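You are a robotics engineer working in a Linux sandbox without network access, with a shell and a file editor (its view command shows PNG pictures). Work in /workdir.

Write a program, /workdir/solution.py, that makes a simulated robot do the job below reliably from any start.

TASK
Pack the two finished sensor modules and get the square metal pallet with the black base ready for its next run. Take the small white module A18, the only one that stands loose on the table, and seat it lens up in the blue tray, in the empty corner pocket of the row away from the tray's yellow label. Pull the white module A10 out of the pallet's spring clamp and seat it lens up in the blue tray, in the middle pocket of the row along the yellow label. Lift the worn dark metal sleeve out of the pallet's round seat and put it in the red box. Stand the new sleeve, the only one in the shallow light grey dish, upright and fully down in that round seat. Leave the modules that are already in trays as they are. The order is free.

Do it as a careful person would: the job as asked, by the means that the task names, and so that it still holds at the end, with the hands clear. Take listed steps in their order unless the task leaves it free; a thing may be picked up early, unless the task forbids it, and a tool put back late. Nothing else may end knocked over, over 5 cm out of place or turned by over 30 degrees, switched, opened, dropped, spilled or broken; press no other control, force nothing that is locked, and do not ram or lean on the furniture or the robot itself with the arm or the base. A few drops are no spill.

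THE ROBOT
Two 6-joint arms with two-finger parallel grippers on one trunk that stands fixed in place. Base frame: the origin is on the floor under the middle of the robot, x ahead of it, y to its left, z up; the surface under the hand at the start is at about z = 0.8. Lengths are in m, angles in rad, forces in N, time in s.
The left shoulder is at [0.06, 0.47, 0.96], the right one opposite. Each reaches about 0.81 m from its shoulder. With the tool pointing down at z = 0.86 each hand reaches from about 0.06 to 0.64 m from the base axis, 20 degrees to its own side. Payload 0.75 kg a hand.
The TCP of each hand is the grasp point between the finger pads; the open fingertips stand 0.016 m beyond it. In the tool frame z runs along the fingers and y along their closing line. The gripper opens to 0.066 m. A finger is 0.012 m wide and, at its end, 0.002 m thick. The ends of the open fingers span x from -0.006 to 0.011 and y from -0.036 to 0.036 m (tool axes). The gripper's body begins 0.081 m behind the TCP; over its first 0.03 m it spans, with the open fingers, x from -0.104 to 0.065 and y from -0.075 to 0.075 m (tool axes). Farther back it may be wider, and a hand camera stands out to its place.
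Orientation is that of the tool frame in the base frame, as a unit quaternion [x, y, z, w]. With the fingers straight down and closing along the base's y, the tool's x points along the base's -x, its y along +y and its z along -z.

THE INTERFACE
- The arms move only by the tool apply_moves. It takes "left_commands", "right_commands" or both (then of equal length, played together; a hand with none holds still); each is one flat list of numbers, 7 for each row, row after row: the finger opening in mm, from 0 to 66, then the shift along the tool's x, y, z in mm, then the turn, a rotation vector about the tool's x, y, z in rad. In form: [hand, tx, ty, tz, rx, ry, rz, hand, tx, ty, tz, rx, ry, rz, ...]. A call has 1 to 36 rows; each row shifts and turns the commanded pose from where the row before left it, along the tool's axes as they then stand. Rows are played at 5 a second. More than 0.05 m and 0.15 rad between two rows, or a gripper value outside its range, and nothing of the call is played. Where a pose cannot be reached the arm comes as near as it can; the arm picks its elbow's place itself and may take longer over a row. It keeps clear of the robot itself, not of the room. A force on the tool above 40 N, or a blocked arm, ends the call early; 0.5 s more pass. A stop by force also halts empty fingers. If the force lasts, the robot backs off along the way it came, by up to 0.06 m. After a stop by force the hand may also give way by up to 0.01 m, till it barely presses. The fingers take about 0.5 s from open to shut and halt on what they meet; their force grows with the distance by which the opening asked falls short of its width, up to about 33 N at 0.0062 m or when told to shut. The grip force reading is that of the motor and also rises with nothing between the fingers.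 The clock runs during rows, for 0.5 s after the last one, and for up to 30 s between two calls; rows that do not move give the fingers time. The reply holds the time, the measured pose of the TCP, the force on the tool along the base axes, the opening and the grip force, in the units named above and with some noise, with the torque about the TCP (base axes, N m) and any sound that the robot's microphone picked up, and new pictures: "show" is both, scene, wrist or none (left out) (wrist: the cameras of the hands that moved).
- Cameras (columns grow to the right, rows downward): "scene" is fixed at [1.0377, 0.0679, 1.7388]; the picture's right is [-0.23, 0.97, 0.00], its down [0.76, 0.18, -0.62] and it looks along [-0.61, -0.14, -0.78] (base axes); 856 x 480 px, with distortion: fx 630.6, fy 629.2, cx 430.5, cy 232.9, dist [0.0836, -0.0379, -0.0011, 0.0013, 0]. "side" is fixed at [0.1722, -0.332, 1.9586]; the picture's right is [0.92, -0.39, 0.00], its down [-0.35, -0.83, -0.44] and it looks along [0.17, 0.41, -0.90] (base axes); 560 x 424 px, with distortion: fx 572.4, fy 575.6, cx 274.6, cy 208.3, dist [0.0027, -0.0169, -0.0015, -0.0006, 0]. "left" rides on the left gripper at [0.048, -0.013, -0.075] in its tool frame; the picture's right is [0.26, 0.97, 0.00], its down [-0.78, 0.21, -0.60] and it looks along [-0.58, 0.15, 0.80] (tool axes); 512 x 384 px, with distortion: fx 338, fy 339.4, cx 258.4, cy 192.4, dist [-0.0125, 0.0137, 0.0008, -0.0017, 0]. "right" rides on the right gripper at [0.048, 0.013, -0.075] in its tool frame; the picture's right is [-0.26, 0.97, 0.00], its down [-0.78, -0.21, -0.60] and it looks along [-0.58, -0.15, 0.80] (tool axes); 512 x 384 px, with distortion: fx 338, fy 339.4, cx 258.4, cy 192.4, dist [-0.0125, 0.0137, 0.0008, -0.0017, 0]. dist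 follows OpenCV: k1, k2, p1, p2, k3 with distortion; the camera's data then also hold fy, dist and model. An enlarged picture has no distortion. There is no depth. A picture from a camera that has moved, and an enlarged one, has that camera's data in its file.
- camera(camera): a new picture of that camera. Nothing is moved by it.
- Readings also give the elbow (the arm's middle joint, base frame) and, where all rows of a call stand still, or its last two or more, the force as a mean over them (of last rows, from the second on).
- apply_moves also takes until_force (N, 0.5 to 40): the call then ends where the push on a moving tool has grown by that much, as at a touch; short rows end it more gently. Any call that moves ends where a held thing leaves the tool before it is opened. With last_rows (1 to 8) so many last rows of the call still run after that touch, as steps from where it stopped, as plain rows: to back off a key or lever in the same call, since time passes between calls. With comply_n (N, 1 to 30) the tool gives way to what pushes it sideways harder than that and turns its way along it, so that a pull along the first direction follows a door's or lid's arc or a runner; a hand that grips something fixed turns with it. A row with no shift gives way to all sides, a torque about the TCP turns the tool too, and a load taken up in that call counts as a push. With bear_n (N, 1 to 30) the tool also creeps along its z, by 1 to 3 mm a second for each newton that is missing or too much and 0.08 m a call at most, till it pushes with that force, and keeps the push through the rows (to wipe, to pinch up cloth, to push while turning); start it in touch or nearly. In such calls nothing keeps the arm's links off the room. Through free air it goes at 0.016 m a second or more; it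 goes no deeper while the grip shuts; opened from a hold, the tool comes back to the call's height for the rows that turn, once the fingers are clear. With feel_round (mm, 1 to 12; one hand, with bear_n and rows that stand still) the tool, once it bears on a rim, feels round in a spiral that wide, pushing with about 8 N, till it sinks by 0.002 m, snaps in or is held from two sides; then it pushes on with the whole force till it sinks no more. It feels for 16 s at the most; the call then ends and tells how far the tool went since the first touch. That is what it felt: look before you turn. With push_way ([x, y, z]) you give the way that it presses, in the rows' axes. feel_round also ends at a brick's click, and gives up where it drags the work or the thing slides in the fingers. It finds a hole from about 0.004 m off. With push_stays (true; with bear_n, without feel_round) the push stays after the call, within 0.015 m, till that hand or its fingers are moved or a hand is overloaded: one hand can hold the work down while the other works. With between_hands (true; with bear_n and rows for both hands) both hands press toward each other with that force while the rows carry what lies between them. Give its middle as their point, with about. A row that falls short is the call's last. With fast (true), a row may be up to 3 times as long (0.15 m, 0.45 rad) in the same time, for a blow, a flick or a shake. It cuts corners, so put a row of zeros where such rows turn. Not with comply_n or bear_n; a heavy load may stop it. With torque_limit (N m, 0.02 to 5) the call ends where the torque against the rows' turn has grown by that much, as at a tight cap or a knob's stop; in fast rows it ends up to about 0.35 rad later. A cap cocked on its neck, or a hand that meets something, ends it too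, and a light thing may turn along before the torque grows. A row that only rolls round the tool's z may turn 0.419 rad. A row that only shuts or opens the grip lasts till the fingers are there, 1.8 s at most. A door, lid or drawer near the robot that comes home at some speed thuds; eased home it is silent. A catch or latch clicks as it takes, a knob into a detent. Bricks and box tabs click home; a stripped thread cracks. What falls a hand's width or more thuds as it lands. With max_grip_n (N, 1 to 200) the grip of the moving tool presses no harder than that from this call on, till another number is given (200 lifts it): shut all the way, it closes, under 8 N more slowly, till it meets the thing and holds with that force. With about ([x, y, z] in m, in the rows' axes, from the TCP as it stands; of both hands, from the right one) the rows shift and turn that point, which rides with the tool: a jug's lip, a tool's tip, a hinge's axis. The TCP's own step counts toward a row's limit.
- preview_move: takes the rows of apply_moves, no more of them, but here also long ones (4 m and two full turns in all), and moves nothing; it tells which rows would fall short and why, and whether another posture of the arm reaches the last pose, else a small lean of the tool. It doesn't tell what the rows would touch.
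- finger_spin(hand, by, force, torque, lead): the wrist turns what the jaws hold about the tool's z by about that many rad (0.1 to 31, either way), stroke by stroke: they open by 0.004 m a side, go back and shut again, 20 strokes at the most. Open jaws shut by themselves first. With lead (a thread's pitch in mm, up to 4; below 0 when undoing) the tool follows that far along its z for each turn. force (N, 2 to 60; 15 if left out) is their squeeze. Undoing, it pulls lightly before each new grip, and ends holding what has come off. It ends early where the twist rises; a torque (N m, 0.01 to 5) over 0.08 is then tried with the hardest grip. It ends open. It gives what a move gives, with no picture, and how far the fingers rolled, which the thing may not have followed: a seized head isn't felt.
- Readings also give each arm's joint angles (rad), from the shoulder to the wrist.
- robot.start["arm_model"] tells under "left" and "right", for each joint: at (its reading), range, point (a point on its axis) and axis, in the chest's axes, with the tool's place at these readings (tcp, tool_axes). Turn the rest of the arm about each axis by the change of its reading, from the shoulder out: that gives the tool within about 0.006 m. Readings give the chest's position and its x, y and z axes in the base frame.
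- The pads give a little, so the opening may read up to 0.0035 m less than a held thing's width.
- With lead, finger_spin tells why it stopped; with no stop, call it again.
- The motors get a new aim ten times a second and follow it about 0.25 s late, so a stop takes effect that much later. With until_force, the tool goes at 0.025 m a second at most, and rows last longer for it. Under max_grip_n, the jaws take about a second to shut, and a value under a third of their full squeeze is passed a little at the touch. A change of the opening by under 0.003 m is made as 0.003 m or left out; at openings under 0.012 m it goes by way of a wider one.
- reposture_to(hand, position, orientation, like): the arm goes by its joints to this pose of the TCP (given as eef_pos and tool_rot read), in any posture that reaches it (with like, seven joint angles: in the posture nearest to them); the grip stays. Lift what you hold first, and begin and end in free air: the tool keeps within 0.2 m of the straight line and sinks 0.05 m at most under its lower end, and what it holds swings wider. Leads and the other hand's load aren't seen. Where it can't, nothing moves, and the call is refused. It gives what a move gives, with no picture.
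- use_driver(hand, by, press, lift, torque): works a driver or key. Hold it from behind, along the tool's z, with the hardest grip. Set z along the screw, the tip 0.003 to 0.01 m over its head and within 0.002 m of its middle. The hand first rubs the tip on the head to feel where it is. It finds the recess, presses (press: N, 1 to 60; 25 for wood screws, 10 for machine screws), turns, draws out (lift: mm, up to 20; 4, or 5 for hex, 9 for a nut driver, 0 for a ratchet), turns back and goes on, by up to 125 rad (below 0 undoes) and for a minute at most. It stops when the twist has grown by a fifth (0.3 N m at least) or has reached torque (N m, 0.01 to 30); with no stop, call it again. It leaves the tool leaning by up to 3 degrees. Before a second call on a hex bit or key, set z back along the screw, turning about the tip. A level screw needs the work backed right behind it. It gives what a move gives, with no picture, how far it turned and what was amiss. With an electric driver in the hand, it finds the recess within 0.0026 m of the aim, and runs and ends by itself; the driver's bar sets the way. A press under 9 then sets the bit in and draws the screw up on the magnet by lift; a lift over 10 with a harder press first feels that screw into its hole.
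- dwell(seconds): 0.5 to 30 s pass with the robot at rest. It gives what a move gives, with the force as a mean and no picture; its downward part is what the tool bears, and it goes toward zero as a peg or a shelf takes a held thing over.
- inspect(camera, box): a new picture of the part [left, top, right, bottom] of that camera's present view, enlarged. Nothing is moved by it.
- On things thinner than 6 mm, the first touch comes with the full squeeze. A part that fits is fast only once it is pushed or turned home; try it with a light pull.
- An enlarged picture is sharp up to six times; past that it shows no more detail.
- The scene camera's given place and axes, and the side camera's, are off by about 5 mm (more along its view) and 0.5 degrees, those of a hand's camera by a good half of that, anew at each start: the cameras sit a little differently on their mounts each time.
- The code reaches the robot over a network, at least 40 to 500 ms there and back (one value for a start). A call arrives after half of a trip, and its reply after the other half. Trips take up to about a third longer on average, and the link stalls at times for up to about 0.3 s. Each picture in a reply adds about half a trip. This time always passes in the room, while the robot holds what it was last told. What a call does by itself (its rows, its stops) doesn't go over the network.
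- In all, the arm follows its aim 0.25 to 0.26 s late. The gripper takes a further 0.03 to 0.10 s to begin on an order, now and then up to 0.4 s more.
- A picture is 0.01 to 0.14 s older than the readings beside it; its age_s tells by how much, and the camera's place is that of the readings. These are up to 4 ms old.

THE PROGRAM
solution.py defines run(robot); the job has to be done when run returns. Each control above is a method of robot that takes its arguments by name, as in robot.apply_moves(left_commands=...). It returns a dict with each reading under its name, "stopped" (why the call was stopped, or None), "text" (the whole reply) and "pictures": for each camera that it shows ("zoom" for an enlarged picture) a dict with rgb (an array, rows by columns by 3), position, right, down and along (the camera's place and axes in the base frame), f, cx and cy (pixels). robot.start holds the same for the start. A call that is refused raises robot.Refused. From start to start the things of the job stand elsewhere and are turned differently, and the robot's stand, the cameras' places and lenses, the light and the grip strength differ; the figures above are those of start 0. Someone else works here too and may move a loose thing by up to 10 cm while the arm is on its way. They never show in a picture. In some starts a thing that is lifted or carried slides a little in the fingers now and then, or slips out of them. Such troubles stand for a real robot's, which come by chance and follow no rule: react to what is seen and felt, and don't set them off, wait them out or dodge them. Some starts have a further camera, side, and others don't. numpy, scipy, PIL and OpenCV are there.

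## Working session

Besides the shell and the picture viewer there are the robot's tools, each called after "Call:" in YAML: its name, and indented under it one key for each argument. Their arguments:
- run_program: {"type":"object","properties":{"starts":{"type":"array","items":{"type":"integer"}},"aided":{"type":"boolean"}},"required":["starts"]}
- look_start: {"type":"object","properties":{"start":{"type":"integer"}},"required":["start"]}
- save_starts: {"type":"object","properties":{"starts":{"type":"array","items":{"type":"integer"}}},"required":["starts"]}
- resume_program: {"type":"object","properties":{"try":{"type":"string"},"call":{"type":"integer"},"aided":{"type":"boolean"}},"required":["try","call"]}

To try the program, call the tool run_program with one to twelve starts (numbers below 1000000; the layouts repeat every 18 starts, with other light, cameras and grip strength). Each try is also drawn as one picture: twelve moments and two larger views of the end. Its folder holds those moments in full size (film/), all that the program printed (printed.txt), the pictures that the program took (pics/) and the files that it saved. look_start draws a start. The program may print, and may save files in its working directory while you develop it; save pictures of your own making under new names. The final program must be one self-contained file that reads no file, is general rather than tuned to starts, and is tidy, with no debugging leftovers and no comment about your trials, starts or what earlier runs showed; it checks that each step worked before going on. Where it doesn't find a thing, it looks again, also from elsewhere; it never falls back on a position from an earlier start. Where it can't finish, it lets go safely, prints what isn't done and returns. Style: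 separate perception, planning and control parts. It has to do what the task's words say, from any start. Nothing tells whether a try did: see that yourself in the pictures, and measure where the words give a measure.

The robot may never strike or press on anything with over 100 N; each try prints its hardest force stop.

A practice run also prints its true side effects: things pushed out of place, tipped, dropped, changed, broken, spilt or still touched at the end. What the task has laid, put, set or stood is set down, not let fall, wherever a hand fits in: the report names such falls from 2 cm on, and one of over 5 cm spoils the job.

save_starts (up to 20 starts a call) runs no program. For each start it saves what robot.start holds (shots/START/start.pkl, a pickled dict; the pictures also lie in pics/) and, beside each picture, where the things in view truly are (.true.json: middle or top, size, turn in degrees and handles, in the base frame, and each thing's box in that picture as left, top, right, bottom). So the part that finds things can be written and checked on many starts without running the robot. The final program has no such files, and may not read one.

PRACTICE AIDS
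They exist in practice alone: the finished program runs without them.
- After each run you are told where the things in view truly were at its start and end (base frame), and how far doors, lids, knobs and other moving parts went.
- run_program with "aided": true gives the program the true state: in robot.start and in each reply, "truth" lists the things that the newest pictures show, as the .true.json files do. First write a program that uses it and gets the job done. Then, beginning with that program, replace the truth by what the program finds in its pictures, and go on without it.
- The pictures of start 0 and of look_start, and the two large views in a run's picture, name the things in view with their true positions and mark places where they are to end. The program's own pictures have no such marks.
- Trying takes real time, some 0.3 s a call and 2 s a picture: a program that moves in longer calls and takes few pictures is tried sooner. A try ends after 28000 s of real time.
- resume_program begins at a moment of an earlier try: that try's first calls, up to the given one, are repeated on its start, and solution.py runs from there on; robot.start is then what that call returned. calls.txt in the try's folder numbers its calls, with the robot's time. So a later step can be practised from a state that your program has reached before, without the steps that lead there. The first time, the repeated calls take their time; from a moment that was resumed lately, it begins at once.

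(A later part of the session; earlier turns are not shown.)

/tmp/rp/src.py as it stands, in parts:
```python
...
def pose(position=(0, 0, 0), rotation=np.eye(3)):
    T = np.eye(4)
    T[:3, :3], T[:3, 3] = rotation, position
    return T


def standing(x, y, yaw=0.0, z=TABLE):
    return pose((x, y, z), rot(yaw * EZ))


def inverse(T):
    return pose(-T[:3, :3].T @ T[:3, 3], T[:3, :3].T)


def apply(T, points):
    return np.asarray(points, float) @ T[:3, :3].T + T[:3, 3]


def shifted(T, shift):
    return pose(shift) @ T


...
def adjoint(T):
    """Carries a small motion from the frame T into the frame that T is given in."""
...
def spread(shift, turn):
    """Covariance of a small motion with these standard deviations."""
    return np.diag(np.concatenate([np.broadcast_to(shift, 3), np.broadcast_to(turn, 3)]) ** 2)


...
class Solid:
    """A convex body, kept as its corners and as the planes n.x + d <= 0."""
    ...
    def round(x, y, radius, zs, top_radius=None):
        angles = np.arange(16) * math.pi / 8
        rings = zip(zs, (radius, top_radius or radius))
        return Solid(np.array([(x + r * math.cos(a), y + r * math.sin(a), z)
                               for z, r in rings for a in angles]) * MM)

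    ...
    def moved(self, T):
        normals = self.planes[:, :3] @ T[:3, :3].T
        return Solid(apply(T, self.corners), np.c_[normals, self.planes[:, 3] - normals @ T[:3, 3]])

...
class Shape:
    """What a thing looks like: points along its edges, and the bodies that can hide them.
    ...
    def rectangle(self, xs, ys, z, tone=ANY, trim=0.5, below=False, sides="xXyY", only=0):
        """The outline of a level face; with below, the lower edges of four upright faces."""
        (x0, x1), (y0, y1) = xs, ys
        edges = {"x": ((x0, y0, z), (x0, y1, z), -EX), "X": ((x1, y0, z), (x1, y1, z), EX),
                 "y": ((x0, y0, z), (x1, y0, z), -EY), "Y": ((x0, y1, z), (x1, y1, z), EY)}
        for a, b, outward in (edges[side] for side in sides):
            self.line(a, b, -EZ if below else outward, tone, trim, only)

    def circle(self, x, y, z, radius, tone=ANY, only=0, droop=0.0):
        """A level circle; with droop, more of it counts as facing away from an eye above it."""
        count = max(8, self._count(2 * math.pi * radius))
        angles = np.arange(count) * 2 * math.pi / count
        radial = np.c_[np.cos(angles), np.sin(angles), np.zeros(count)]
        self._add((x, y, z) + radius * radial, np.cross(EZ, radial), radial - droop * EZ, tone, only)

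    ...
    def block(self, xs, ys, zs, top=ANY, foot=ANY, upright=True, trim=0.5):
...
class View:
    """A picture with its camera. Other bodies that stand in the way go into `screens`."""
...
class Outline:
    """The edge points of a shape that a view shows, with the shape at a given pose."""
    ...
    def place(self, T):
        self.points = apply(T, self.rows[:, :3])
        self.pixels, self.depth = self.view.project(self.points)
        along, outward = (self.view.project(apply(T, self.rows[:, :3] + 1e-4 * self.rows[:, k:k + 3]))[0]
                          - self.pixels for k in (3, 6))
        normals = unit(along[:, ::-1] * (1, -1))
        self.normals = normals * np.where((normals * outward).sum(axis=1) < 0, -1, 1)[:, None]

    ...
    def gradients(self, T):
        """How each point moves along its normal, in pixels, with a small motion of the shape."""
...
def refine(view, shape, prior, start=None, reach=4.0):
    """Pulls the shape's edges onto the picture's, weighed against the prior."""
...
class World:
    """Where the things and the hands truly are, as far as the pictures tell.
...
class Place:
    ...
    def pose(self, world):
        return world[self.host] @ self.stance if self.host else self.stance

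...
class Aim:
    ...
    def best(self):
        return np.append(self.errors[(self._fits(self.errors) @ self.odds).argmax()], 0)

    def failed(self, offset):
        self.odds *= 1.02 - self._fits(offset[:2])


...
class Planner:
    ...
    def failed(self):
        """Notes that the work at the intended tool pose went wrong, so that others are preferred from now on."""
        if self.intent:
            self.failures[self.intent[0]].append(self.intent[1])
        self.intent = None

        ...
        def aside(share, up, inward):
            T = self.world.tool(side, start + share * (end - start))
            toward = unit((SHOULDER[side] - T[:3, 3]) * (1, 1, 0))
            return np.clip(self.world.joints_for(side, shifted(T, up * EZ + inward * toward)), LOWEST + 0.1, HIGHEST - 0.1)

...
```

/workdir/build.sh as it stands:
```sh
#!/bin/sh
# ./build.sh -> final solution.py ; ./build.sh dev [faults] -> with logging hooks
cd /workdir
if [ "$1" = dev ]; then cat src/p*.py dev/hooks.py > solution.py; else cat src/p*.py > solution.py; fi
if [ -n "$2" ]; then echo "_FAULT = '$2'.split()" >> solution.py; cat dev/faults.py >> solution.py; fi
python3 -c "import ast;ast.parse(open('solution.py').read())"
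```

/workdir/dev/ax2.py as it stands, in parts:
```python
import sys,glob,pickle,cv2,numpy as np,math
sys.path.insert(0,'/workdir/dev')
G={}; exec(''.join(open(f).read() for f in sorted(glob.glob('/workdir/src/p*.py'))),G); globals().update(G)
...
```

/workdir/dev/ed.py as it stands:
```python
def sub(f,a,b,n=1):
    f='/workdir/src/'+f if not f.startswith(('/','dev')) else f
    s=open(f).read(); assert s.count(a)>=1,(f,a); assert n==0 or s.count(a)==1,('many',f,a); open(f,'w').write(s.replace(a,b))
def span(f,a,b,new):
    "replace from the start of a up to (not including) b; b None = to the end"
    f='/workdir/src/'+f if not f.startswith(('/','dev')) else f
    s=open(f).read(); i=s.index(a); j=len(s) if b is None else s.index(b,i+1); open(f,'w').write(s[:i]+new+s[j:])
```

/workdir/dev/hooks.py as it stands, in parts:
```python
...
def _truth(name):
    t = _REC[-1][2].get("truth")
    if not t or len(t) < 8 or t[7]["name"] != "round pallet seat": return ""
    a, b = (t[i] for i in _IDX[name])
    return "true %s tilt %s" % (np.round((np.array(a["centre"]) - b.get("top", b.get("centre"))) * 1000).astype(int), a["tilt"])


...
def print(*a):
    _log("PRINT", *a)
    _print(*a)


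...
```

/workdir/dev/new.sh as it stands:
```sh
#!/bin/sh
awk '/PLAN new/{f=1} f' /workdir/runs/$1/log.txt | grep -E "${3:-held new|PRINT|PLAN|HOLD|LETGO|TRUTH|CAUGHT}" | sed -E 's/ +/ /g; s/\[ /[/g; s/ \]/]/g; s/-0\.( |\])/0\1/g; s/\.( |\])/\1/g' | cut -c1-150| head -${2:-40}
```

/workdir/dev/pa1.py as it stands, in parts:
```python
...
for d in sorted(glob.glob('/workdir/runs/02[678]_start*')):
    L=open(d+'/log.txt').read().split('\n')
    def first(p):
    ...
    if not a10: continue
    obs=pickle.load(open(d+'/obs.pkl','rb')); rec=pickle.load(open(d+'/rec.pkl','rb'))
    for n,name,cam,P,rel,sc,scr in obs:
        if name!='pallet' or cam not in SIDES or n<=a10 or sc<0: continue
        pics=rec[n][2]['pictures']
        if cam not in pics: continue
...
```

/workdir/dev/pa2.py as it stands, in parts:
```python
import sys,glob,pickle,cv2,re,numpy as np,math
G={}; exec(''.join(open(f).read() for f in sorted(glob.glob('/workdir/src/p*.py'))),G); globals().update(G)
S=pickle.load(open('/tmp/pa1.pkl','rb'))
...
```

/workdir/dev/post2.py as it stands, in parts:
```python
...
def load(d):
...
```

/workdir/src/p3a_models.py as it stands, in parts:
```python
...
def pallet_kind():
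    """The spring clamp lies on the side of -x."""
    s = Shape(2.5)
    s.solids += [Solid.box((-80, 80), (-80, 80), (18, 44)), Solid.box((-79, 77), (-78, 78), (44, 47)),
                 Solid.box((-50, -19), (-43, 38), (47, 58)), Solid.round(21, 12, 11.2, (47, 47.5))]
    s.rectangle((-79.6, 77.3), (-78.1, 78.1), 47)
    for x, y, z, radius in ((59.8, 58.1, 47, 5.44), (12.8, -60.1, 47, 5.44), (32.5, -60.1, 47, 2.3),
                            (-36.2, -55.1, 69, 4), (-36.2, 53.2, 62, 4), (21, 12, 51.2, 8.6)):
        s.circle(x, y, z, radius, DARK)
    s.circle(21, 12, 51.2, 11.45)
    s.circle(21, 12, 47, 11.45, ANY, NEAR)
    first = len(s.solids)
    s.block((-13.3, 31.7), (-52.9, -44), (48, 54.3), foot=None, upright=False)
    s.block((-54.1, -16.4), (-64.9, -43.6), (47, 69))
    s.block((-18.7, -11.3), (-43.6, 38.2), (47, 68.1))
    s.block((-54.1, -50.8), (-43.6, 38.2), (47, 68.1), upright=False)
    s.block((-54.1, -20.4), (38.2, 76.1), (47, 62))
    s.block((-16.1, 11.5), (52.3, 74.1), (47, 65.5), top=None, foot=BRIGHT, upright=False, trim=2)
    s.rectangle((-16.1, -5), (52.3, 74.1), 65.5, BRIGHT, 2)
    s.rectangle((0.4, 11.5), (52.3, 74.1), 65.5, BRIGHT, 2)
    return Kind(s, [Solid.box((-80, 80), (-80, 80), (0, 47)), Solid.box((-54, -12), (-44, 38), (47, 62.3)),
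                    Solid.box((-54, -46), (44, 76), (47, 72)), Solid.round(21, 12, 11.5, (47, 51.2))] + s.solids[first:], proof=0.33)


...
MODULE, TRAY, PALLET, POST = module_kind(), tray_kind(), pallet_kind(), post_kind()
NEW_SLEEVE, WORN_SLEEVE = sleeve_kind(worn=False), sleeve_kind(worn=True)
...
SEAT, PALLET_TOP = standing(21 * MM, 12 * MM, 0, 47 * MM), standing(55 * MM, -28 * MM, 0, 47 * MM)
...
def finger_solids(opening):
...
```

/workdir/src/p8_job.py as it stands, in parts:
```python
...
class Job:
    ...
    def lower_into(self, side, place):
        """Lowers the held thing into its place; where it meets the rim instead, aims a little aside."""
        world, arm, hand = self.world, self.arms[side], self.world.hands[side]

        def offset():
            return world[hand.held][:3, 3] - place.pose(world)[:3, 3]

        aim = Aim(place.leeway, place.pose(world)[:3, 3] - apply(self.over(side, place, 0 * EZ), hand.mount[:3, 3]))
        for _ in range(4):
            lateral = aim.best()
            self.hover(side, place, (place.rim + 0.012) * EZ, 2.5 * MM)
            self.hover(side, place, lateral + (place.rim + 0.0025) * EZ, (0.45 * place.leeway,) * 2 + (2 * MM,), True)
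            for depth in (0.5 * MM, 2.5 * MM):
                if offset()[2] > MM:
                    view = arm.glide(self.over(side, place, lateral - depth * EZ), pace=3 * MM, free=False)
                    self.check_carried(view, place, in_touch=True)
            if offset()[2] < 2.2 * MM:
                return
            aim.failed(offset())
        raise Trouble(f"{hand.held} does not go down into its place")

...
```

View /workdir/v/a.png

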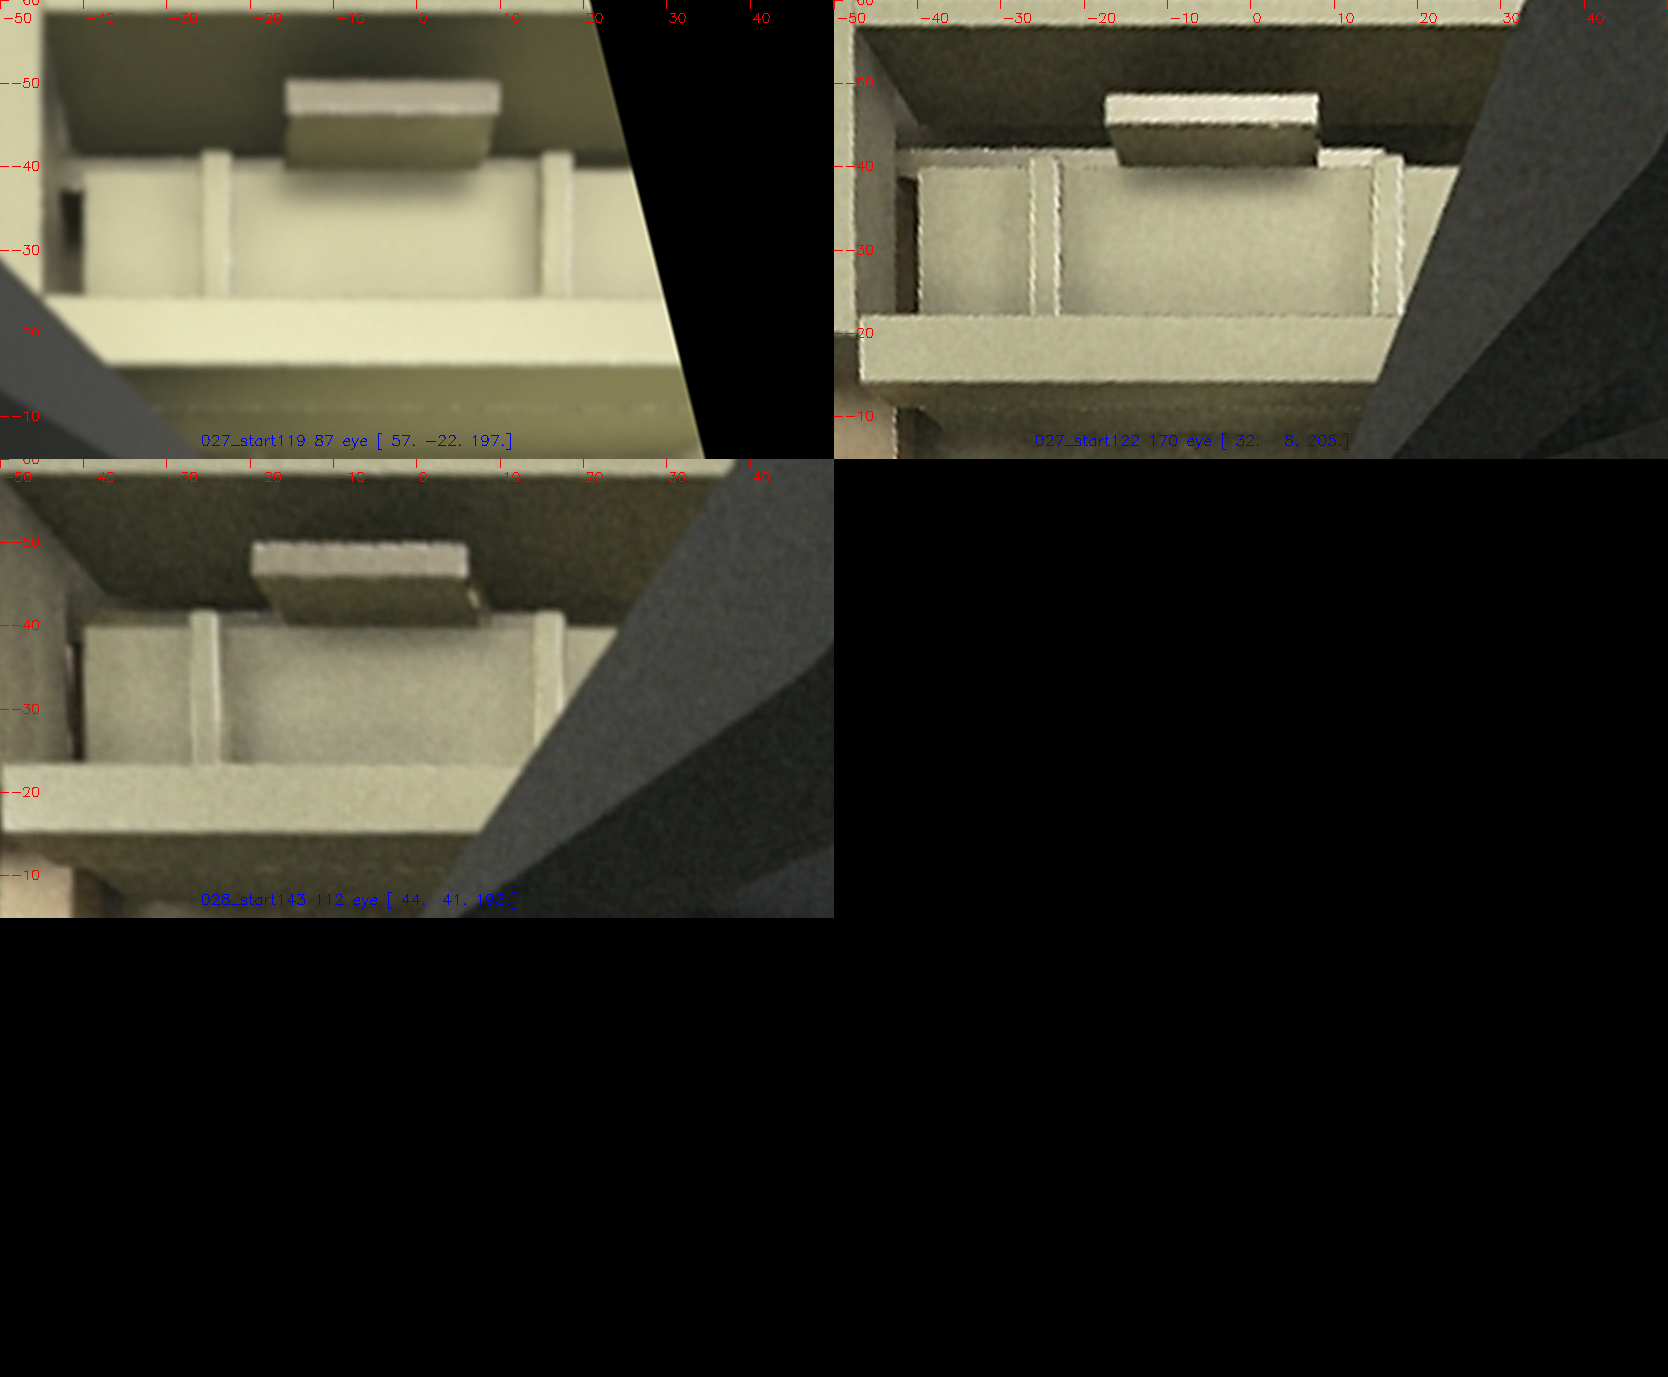

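```bash
cd /workdir && cat > dev/pa3.py <<'E'
# dataset of insertion views with the held sleeve's place in the camera and the truth
import sys,glob,pickle,cv2,re,numpy as np,math,os
G={}; exec(''.join(open(f).read() for f in sorted(glob.glob('/workdir/src/p*.py'))),G); globals().update(G)
S=[]
for d in sorted(glob.glob('/workdir/runs/02[13678]_start*')):
    if not os.path.exists(d+'/obs.pkl'): continue
    L=open(d+'/log.txt').read().split('\n')
    obs=pickle.load(open(d+'/obs.pkl','rb')); rec=pickle.load(open(d+'/rec.pkl','rb'))
    plans={int(f[-7:-4]):pickle.load(open(f,'rb'))[1] for f in glob.glob(d+'/plan*.pkl')}
    held={int(l[1:l.index(']')]):l for l in L if 'held new' in l}
    slid=[n for n,l in held.items() if 'SLID' in l]
    k=0
    for n,name,cam,P,rel,sc,scr in obs:
        if name!='pallet' or cam not in SIDES or n not in held or sc<0: continue
        m=max(p for p in plans if p<n); j,op,mount,h,hold=plans[m][cam]
        if h!='new' or any(m<s<=n for s in slid): continue
        t=rec[n][2].get('truth')
        if not t or len(t)<8 or t[7]['name']!='round pallet seat': continue
        true=(np.array(t[6]['centre'])-t[7].get('top',t[7].get('centre')))*1000
        if true[2]>22 or np.linalg.norm(true[:2])>8: continue
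        k+=1
        if k>2 and k%4: continue
        S.append((d[-12:],n,cam,rec[n][2]['pictures'][cam],rel,P,scr,sc,apply(inverse(mount)@hold,(0,0,0.0113)),true))
print(len(S),len({s[0] for s in S}))
pickle.dump(S,open('/tmp/pa3.pkl','wb'))
E
python3 dev/pa3.py
cat > dev/pa4.py <<'E'
import sys,glob,pickle,cv2,re,numpy as np,math,os,itertools
G={}; exec(''.join(open(f).read() for f in sorted(glob.glob('/workdir/src/p*.py'))),G); globals().update(G)
S=pickle.load(open('/tmp/pa3.pkl','rb'))
def make(ribs=True,jaw=True,foot=False,ends=True,ring=2.5):
    s = Shape(2.5)
    s.solids += [Solid.box((-80, 80), (-80, 80), (18, 44)), Solid.box((-79, 77), (-78, 78), (44, 47)),
                 Solid.box((-50, -19), (-43, 38), (47, 58)), Solid.round(21, 12, 11.2, (47, 47.5))]
    s.rectangle((-79.6, 77.3), (-78.1, 78.1), 47)
    for x, y, z, radius in ((59.8, 58.1, 47, 5.44), (12.8, -60.1, 47, 5.44), (32.5, -60.1, 47, 2.3),
                            (-36.2, -55.1, 69, 4), (-36.2, 53.2, 62, 4)):
        s.circle(x, y, z, radius, DARK)
    s.spacing=ring
    s.circle(21, 12, 51.2, 8.6,DARK)
    s.circle(21, 12, 51.2, 11.45)
    s.circle(21, 12, 47, 11.45, ANY, NEAR)
    s.spacing=2.5
    s.block((-13.3, 31.7), (-52.9, -44), (48, 54.3), foot=None, upright=False)
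    s.block((-54.1, -16.4), (-64.9, -43.6), (47, 69))
    s.block((-18.7, -11.3), (-43.6, 38.2), (47, 68.1),foot=ANY if foot else None)
    s.block((-54.1, -50.8), (-43.6, 38.2), (47, 68.1), upright=False)
    s.block((-54.1, -20.4), (38.2, 76.1), (47, 62))
    s.block((-16.1, 11.5), (52.3, 74.1), (47, 65.5), top=None, foot=BRIGHT, upright=False, trim=2)
    s.rectangle((-16.1, -5), (52.3, 74.1), 65.5, BRIGHT, 2)
    s.rectangle((0.4, 11.5), (52.3, 74.1), 65.5, BRIGHT, 2)
    s.detail=3.2
    if ribs:
        for y in (-24,16.1): s.rectangle((-40,-19),(y-1.6,y+1.6),61.5,BRIGHT,sides='yY')
    if jaw:
        s.spacing=1.2
        s.rectangle((-44,-40.5),(-16.1,8.1),67,BRIGHT,sides='yY')
        s.spacing=2.5
        if jaw>1: s.rectangle((-44,-40.2),(-16.1,8.1),67,BRIGHT,sides='xX')
    return s
def views():
    for d,n,cam,c,rel,P,scr,sc,mid,true in S:
        v=View(dict(c,rgb=cv2.imdecode(c['rgb'],1))); v.pose=P; v.screens=[Solid(np.zeros((1,3)),p) for p in scr]
        yield d,n,v,P@rel,apply(P,mid),true
def settle(v,s,T):
    for _ in range(3):
        A=adjoint(inverse(T)@v.pose)
        f=refine(v,s,Fit(T,A@spread(1.5*MM,0.7*DEG)@A.T),reach=2.5); T=f.pose
    return f
if __name__=='__main__':
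    shapes={'old':PALLET.shape,'nofoot':make(False,False),'ribs':make(True,False),'ribs+foot':make(True,False,True),'ribs+jaw':make(True,1),'ribs+jaw2':make(True,2),'ring':make(True,1,ring=1.2)}
    R={k:[] for k in ['rec']+list(shapes)}; names=[]
    for d,n,v,T,mid,true in views():
        names.append((d,n))
        R['rec'].append(np.r_[(mid-(T@SEAT)[:3,3])*1000-true,0])
        for k,s in shapes.items():
            f=settle(v,s,T)
            R[k].append(np.r_[(mid-(f.pose@SEAT)[:3,3])*1000-true,f.score])
    for k,r in R.items():
        r=np.array(r); e=np.linalg.norm(r[:,:2],axis=1)
        print('%-10s lat med %.2f p90 %.2f max %.2f | z mean %.2f sd %.2f min %.1f max %.1f | sc %.2f'%(k,np.median(e),np.percentile(e,90),e.max(),r[:,2].mean(),r[:,2].std(),r[:,2].min(),r[:,2].max(),r[:,3].mean()),[names[i][0][-3:] for i in np.argsort(-e)[:6]])
    pickle.dump((names,R),open('/tmp/pa4.pkl','wb'))
E
time python3 dev/pa4.py
```

```text
162 48
rec        lat med 0.72 p90 2.82 max 4.31 | z mean -0.62 sd 0.73 min -2.5 max 1.4 | sc 0.00 ['122', '122', '122', '122', '122', '122']
old        lat med 0.74 p90 2.86 max 4.48 | z mean -0.59 sd 0.78 min -2.5 max 1.4 | sc 0.57 ['122', '122', '122', '122', '122', '122']
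nofoot     lat med 0.74 p90 2.87 max 4.47 | z mean -0.61 sd 0.78 min -2.5 max 1.4 | sc 0.59 ['122', '122', '122', '122', '122', '122']
ribs       lat med 0.71 p90 1.62 max 4.52 | z mean -0.46 sd 0.81 min -2.4 max 1.5 | sc 0.57 ['122', '122', '122', '122', '122', '122']
ribs+foot  lat med 0.70 p90 1.62 max 4.53 | z mean -0.46 sd 0.81 min -2.3 max 1.5 | sc 0.56 ['122', '122', '122', '122', '122', '122']
ribs+jaw   lat med 0.71 p90 1.62 max 4.52 | z mean -0.47 sd 0.81 min -2.4 max 1.5 | sc 0.57 ['122', '122', '122', '122', '122', '122']
ribs+jaw2  lat med 0.71 p90 1.62 max 4.53 | z mean -0.53 sd 0.81 min -2.5 max 1.5 | sc 0.58 ['122', '122', '122', '122', '122', '122']
ring       lat med 0.70 p90 2.22 max 4.54 | z mean -0.47 sd 0.83 min -3.4 max 1.5 | sc 0.54 ['122', '122', '122', '122', '122', '122']
real	4m40.655s
user	4m0.398s
sys	0m1.079s
```

```bash
cd /workdir && python3 - <<'E'
import pickle,numpy as np
np.set_printoptions(precision=1,suppress=True,linewidth=200)
names,R=pickle.load(open('/tmp/pa4.pkl','rb'))
for d in sorted({n[0] for n in names}):
    i=[k for k,n in enumerate(names) if n[0]==d]
    if d[-3:]=='122' and d[:3]=='027': continue
    e={k:np.array(R[k])[i] for k in R}
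    if max(np.linalg.norm(e[k][:,:2],axis=1).max() for k in e)>1.4 or np.abs(e['old'][:,2]).max()>1.6:
        print(d,len(i))
        for j in (range(len(i)) if len(i)>4 else [len(i)-1]): print('   ',names[i[j]][1],*[f"{k} {e[k][j,:3]}" for k in('rec','old','ribs+jaw','ring')])
E
```

```text
/021_start81 5
    86 rec [ 0.8  0.5 -1.1] old [ 0.9  0.4 -1.3] ribs+jaw [ 0.9  0.4 -1.3] ring [ 0.9  0.5 -1.3]
    87 rec [ 0.8 -0.3 -1. ] old [ 0.9 -0.4 -1. ] ribs+jaw [ 0.9 -0.4 -0.9] ring [ 0.9 -0.4 -1. ]
    89 rec [ 0.1  0.6 -1.1] old [ 0.1  0.6 -1.1] ribs+jaw [ 0.1  0.6 -1.1] ring [ 0.1  0.6 -1.1]
    95 rec [ 0.1  0.2 -0.9] old [ 0.1  0.2 -0.9] ribs+jaw [ 0.   0.2 -0.9] ring [ 0.1  0.2 -0.9]
    100 rec [ 0.9 -0.3 -1.7] old [ 0.9 -0.3 -1.7] ribs+jaw [ 0.9 -0.3 -1.7] ring [ 0.9 -0.3 -1.7]
/023_start88 3
    108 rec [ 0.6  0.2 -1.7] old [ 0.6  0.2 -1.6] ribs+jaw [ 0.6  0.2 -1.6] ring [ 0.6  0.2 -1.6]
026_start113 2
    127 rec [ 0.3  0.5 -0.9] old [ 0.2  0.4 -0.9] ribs+jaw [ 0.2  0.4 -0.9] ring [ 0.2  0.4 -0.9]
027_start118 3
    120 rec [ 1.5 -0.4 -1.7] old [ 1.5 -0.4 -1.6] ribs+jaw [ 0.9 -0.1 -0.6] ring [ 0.9 -0.1 -0.6]
027_start125 8
    111 rec [-0.8  1.  -1.1] old [-1.   1.5 -1.4] ribs+jaw [-1.  -0.3 -1.5] ring [-1.  -0.3 -1.5]
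    112 rec [-0.   0.6 -1.1] old [-0.1  0.9 -1.1] ribs+jaw [-0.1 -0.9 -1.1] ring [-0.1 -0.9 -1.1]
    114 rec [-0.1  1.1 -1.2] old [-0.3  1.5 -1.3] ribs+jaw [-0.3 -0.1 -1.3] ring [-0.3 -0.1 -1.3]
    118 rec [-0.5  0.8 -0.4] old [-0.7  1.1 -0.7] ribs+jaw [-0.7 -0.4 -0.7] ring [-0.5 -0.4 -0.3]
    123 rec [-0.9  0.7 -1.5] old [-0.9  0.8 -1.5] ribs+jaw [-0.9 -1.1 -1.6] ring [-0.9 -1.1 -1.6]
    129 rec [-1.4  1.7 -1.5] old [-1.5  1.9 -1.7] ribs+jaw [-1.3 -0.7 -1.4] ring [-1.1 -0.8 -1.2]
    133 rec [-0.9  2.4 -2.2] old [-1.   2.4 -2.4] ribs+jaw [-1.   0.1 -2.3] ring [-1.6  1.7 -3.4]
    138 rec [-1.8  2.7 -2.5] old [-1.8  2.7 -2.5] ribs+jaw [-1.7  0.2 -2.4] ring [-1.4 -0.  -2.1]
028_start126 2
    97 rec [ 1.6 -0.3 -1.8] old [ 1.5 -0.3 -1.8] ribs+jaw [ 1.5 -0.3 -1.8] ring [ 1.5 -0.3 -1.8]
028_start133 3
    128 rec [ 1.3  0.2 -1.4] old [ 1.3  0.3 -1.4] ribs+jaw [ 1.3  0.2 -1.4] ring [ 1.4  0.2 -1.4]
028_start143 4
    122 rec [-0.3  1.  -1.6] old [-0.6  1.4 -1.3] ribs+jaw [-0.7 -0.  -1.7] ring [-0.7 -0.  -1.6]
028_start161 5
    75 rec [-0.   1.7 -0.6] old [-0.2  2.2 -0.9] ribs+jaw [-0.1  0.4 -0.7] ring [-0.   0.4 -0.6]
    76 rec [ 0.3  1.6 -0.7] old [-0.1  2.3 -1.3] ribs+jaw [ 0.2  0.3 -0.5] ring [ 0.3  0.1 -0.5]
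    78 rec [ 0.   2.2 -1.5] old [-0.4  3.1 -2.1] ribs+jaw [ 0.1  1.  -0.8] ring [ 0.2  0.8 -0.9]
    83 rec [-0.4  3.2 -2.2] old [-0.6  3.6 -2.5] ribs+jaw [-0.6  1.3 -2.2] ring [-0.1  0.7 -1.8]
    87 rec [ 0.   2.8 -2.1] old [ 0.   2.8 -2.3] ribs+jaw [-0.1  0.8 -2.3] ring [-0.3  2.2 -2.7]
```

```bash
cd /workdir && dev/new.sh 028_start161 40 "held new|PRINT|LETGO" | cut -c1-130; dev/new.sh 027_start125 60 "held new|PRINT|LETGO" | cut -c1-100 | awk 'NR%3==0'
```

```text
[72] held new still 0.39 slid 0.40 [0.1 0 0.2 -0.1 -0.3 0] true [173 43 -2] tilt 0
[73] held new still 0.46 slid 0.47 [0 0.1 0.8 -0.5 -0.3 0] true [-2 2 46] tilt 1
[74] held new still 0.46 slid 0.49 [0.1 -0.1 -0.6 0.2 0 0] true [0 0 27] tilt 1
[75] held new still 0.51 slid 0.56 [0.1 -0.2 -1.1 0.3 0.3 0] true [0 -1 19] tilt 2
[76] held new still 0.53 slid 0.58 [0.1 -0.2 -1 0.2 0.3 0] true [0 -1 18] tilt 1
[77] held new still 0.55 slid 0.61 [0 -0.1 -1.1 0.4 0.5 0] true [-1 -2 19] tilt 1
[78] held new still 0.52 slid 0.57 [0.1 -0.2 -1.1 0.4 0.3 0] true [-1 -2 20] tilt 2
[79] held new still 0.50 slid 0.55 [0.1 -0.2 -1 0.3 0.3 0] true [-1 -2 20] tilt 2
[80] held new still 0.53 slid 0.59 [-0.1 -0.1 -1.1 0.5 0.9 0] true [1 -3 17] tilt 2
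[81] held new still 0.55 slid 0.61 [0 0 -1 0.7 0.7 0] true [1 -4 16] tilt 2
[82] held new still 0.45 slid 0.49 [0.2 -0.2 -0.9 0.3 0 0] true [0 -2 28] tilt 2
[83] held new still 0.54 slid 0.60 [0 -0.1 -0.9 0.4 0.6 0] true [-1 -3 19] tilt 2
[84] held new still 0.52 slid 0.58 [0 -0.1 -1 0.3 0.4 0] true [0 -3 19] tilt 2
[85] held new still 0.52 slid 0.56 [0.1 -0.1 -0.9 0.3 0.3 0] true [1 -3 19] tilt 2
[86] held new still 0.52 slid 0.57 [0.1 -0.2 -1 0.3 0.1 0] true [-1 -4 20] tilt 2
[87] held new still 0.51 slid 0.56 [0 -0.1 -1 0.5 0.5 0] true [0 -3 20] tilt 3
[88] held new still 0.56 slid 0.60 [-0.4 0.1 -1.1 1.1 1.5 0] true [1 -4 16] tilt 2
[89] held new still 0.55 slid 0.61 [0 -0.1 -1 0.6 0.5 0] true [1 -4 16] tilt 2
[90] held new still 0.44 slid 0.50 [0.1 -0.2 -0.9 0.4 0.1 0] SLID true [1 -4 30] tilt 2
[91] held new still 0.57 slid 0.58 [-0.1 0 -0.3 0.1 0.4 0] true [0 -3 19] tilt 2
[92] held new still 0.51 slid 0.52 [0 0 -0.2 0.1 0.1 0] true [1 -3 22] tilt 2
[93] held new still 0.54 slid 0.55 [-0.1 0 -0.3 0 0.3 0] true [1 -3 20] tilt 2
[94] held new still 0.57 slid 0.57 [0 -0.1 -0.4 0 0.3 0] true [1 -3 19] tilt 2
[95] held new still 0.52 slid 0.53 [0 0 -0.3 0.2 0.1 0] true [1 -3 21] tilt 2
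[96] held new still 0.60 slid 0.62 [-0.2 0 -0.4 0.4 0.7 0] true [1 -3 16] tilt 2
[97] held new still 0.60 slid 0.61 [-0.1 0.1 -0.4 0.5 0.5 0] true [1 -4 16] tilt 2
[98] LETGO new settled 0.26 askew 0.39 [-5.2 1 -1.6 -1.6 -2.1 0] [-1.2 0.4 -3 -2.1 -14.9 0] true [0 0 15] tilt 17
[99] PRINT new is not where it was
[110] PRINT new is not where it was
[117] PRINT new is not where it was
[137] PRINT new is not where it was
[151] PRINT new is not where it was
[157] PRINT new is not where it was
[217] PRINT new cannot be found
[271] PRINT new cannot be found
[276] PRINT Not done: the new sleeve in the round seat
[109] held new still 0.43 slid 0.44 [-0.2 0.3 0.3 0.4 0.3 0] true [1 2 26] tilt 1
[112] held new still 0.64 slid 0.67 [-1.1 1.1 -0.3 3.2 2.9 0] true [-1 1 17] tilt 1
[115] held new still 0.51 slid 0.53 [0.2 -0.2 0.5 -1.1 -0.8 0] true [-1 -2 21] tilt 1
[118] held new still 0.64 slid 0.65 [-0.1 0.1 -0.4 0.5 0.5 0] true [2 -3 15] tilt 1
[121] held new still 0.52 slid 0.53 [0 0.1 0.4 -0.3 -0.1 0] true [0 -1 19] tilt 1
[124] held new still 0.61 slid 0.61 [-0.1 0.1 0.2 -0.1 0.1 0] true [0 -1 18] tilt 1
[127] held new still 0.43 slid 0.43 [0 0 0.1 -0.2 -0.1 0] true [3 -2 32] tilt 1
[130] held new still 0.54 slid 0.56 [0.1 0 0.6 -0.7 -0.4 0] true [1 -2 20] tilt 1
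[133] held new still 0.67 slid 0.67 [0 0 -0.3 0 0 0] true [1 -2 16] tilt 2
[136] held new still 0.47 slid 0.51 [1.1 -1.1 0.6 -3.6 -3 0] true [1 -2 21] tilt 2
[139] held new still 0.62 slid 0.62 [-0.1 0 -0.2 0.1 0.1 0] true [2 -5 16] tilt 2
[143] held new still 0.44 slid 0.45 [0 0 0.2 -0.5 -0.1 0] true [0 0 27] tilt 0
[146] LETGO new settled 0.60 askew 0.62 [-0.5 0.4 -1.1 -0.6 1.7 0] [-0.5 2 0 2.8 1.4 0] true [1 0 11
```

```bash
cd /workdir && python3 - <<'E'
import sys; sys.path.insert(0,'/workdir/dev')
from ed import *
sub('p3a_models.py','''    s.circle(21, 12, 47, 11.45, ANY, NEAR)
    first = len(s.solids)''','''    s.circle(21, 12, 47, 11.45, ANY, NEAR)
    s.detail = 3.2
    for xs, ys, z in (((-40, -19), (-25.6, -22.4), 61.5), ((-40, -19), (14.5, 17.7), 61.5), ((-44, -40.5), (-16.1, 8.1), 67)):
        s.rectangle(xs, ys, z, BRIGHT, sides="yY")
    s.detail = 100
    first = len(s.solids)''')
sub('p3a_models.py','s.block((-18.7, -11.3), (-43.6, 38.2), (47, 68.1))','s.block((-18.7, -11.3), (-43.6, 38.2), (47, 68.1), foot=None)')
sub('p3a_models.py','"""The spring clamp lies on the side of -x."""','"""The spring clamp, with its two ribs and its jaw, lies on the side of -x."""')
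E
cat > dev/pa5.py <<'E'
import sys,glob,pickle,cv2,re,numpy as np,math,os,itertools
G={}; exec(''.join(open(f).read() for f in sorted(glob.glob('/workdir/src/p*.py'))),G); globals().update(G)
st=pickle.load(open('/workdir/shots/0/start.pkl','rb'))
w=World(st)
P=standing(0.4,0)
for side in ['left']:
  v=View(st['pictures'][side],side)
  print('yaw   ',' '.join('%7d'%y for y in range(0,360,20)))
  for tilt in range(-30,51,10):
    g=min((g for g in SLEEVE_GRASPS),key=lambda g:abs(math.degrees(math.asin(g.pose[2,0]))-tilt))
    row=[]
    for yaw in range(0,360,20):
        S=shifted(P@SEAT@standing(0,0,yaw*DEG,0),0.006*EZ); T=S@g.pose
        v.pose=T@w.hands[side].mount; v.screens=[s.moved(T) for s in finger_solids(0.0135)]+[s.moved(S) for s in NEW_SLEEVE.hull]
        o=Outline(v,PALLET.shape,P); J=o.gradients(P)@adjoint(SEAT)
        noise=np.hypot(1.2,0.4*MM*v.focal[0]/o.depth)
        C=np.linalg.inv((J.T/noise**2)@J+np.linalg.inv(spread(5*MM,3*DEG)))
        row.append('%3d/%-3d'%(100000*math.sqrt(np.linalg.eigvalsh(C[:2,:2]).max()),100000*math.sqrt(C[2,2])))
    print('%5d '%tilt,' '.join(row))
E
python3 dev/pa5.py
```

```text
yaw          0      20      40      60      80     100     120     140     160     180     200     220     240     260     280     300     320     340
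  -30   13/9    13/10   23/14   21/11   16/8    13/9    11/9    12/8    15/9    16/10   12/9     8/8    11/8    14/8    15/8    17/11   12/8    13/8  
  -20   11/9    11/11   19/15   18/12   14/9    10/10    9/9    10/9    13/10   14/12   10/10    7/9    11/10   12/9    11/10   15/13    9/9    10/8  
  -10    9/10    9/12   16/16   16/13   12/10    8/11    9/11    9/9    11/11   13/13    9/12    7/10   10/11   11/10   11/13   10/14    8/10    9/9  
    0    7/11    8/12   14/17   14/14   11/12    9/12    9/12    9/10   10/12   11/15    9/13    7/11    9/13   10/13   16/34    9/17    7/12    8/10 
   10    7/11    7/12   13/19   13/15   10/13    9/12    9/13    9/10    8/12   11/15    9/14    7/14    8/14    9/14    8/17    7/18    7/14    8/11 
   20    8/11    7/13   11/16   13/15   10/13   11/12   11/14    9/10    8/12   13/15   10/15    8/15    9/15    7/14    7/16    7/16    7/16   10/12 
   30    9/11    8/12   11/16   15/18   10/14   11/13   11/13    9/12    9/13   15/16   10/15    9/14    8/15    7/13    8/20    7/14    8/16   11/13 
   40    9/12    8/12   10/14   15/19   12/15   11/14   14/14   10/12    9/15   14/17    9/14   11/18    9/14    8/12    9/19    8/14    9/16   12/13 
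   50    9/12    9/11   11/13   13/15   10/14   12/13   16/13   10/13    9/14   14/16    9/15   14/21   10/13    9/13   10/19   11/20   10/14   13/13 
```

```bash
cd /workdir && python3 - <<'E'
import sys; sys.path.insert(0,'/workdir/dev')
from ed import *
sub('p8_job.py','''        for _ in range(4):
            lateral = aim.best()''','''        sunk = 2.2 * MM
        for _ in range(3):
            lateral = aim.best()''')
sub('p8_job.py','''            if offset()[2] < 2.2 * MM:
                return
            aim.failed(offset())''','''            if offset()[2] < sunk:
                return
            sunk = min(sunk, offset()[2] - 2 * MM)
            aim.failed(offset())''')
sub('p8_job.py','''"""Lowers the held thing into its place; where it meets the rim instead, aims a little aside."""''','''"""Lowers the held thing into its place.

        Where it meets the rim instead, it is aimed a little aside and has to sink well below that height.
        """''')
E
./build.sh dev && cat dev/sm.sh
```

```text
#!/bin/sh
# dev/sm.sh RUN [pattern]: summary of all starts of a run
for d in /workdir/runs/$1_start*; do echo "== ${d##*/} $(tail -1 $d/log.txt)"; grep -E "${2:-TRUTH|SLID|PRINT|TEXT|Error|Trouble}" $d/log.txt | sed -E 's/ +/ /g; s/\[ /[/g; s/ \]/]/g; s/-0\.( |\])/0\1/g; s/\.( |\])/\1/g' | cut -c1-${3:-130} | uniq -f1 | head -${4:-14}; done
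```

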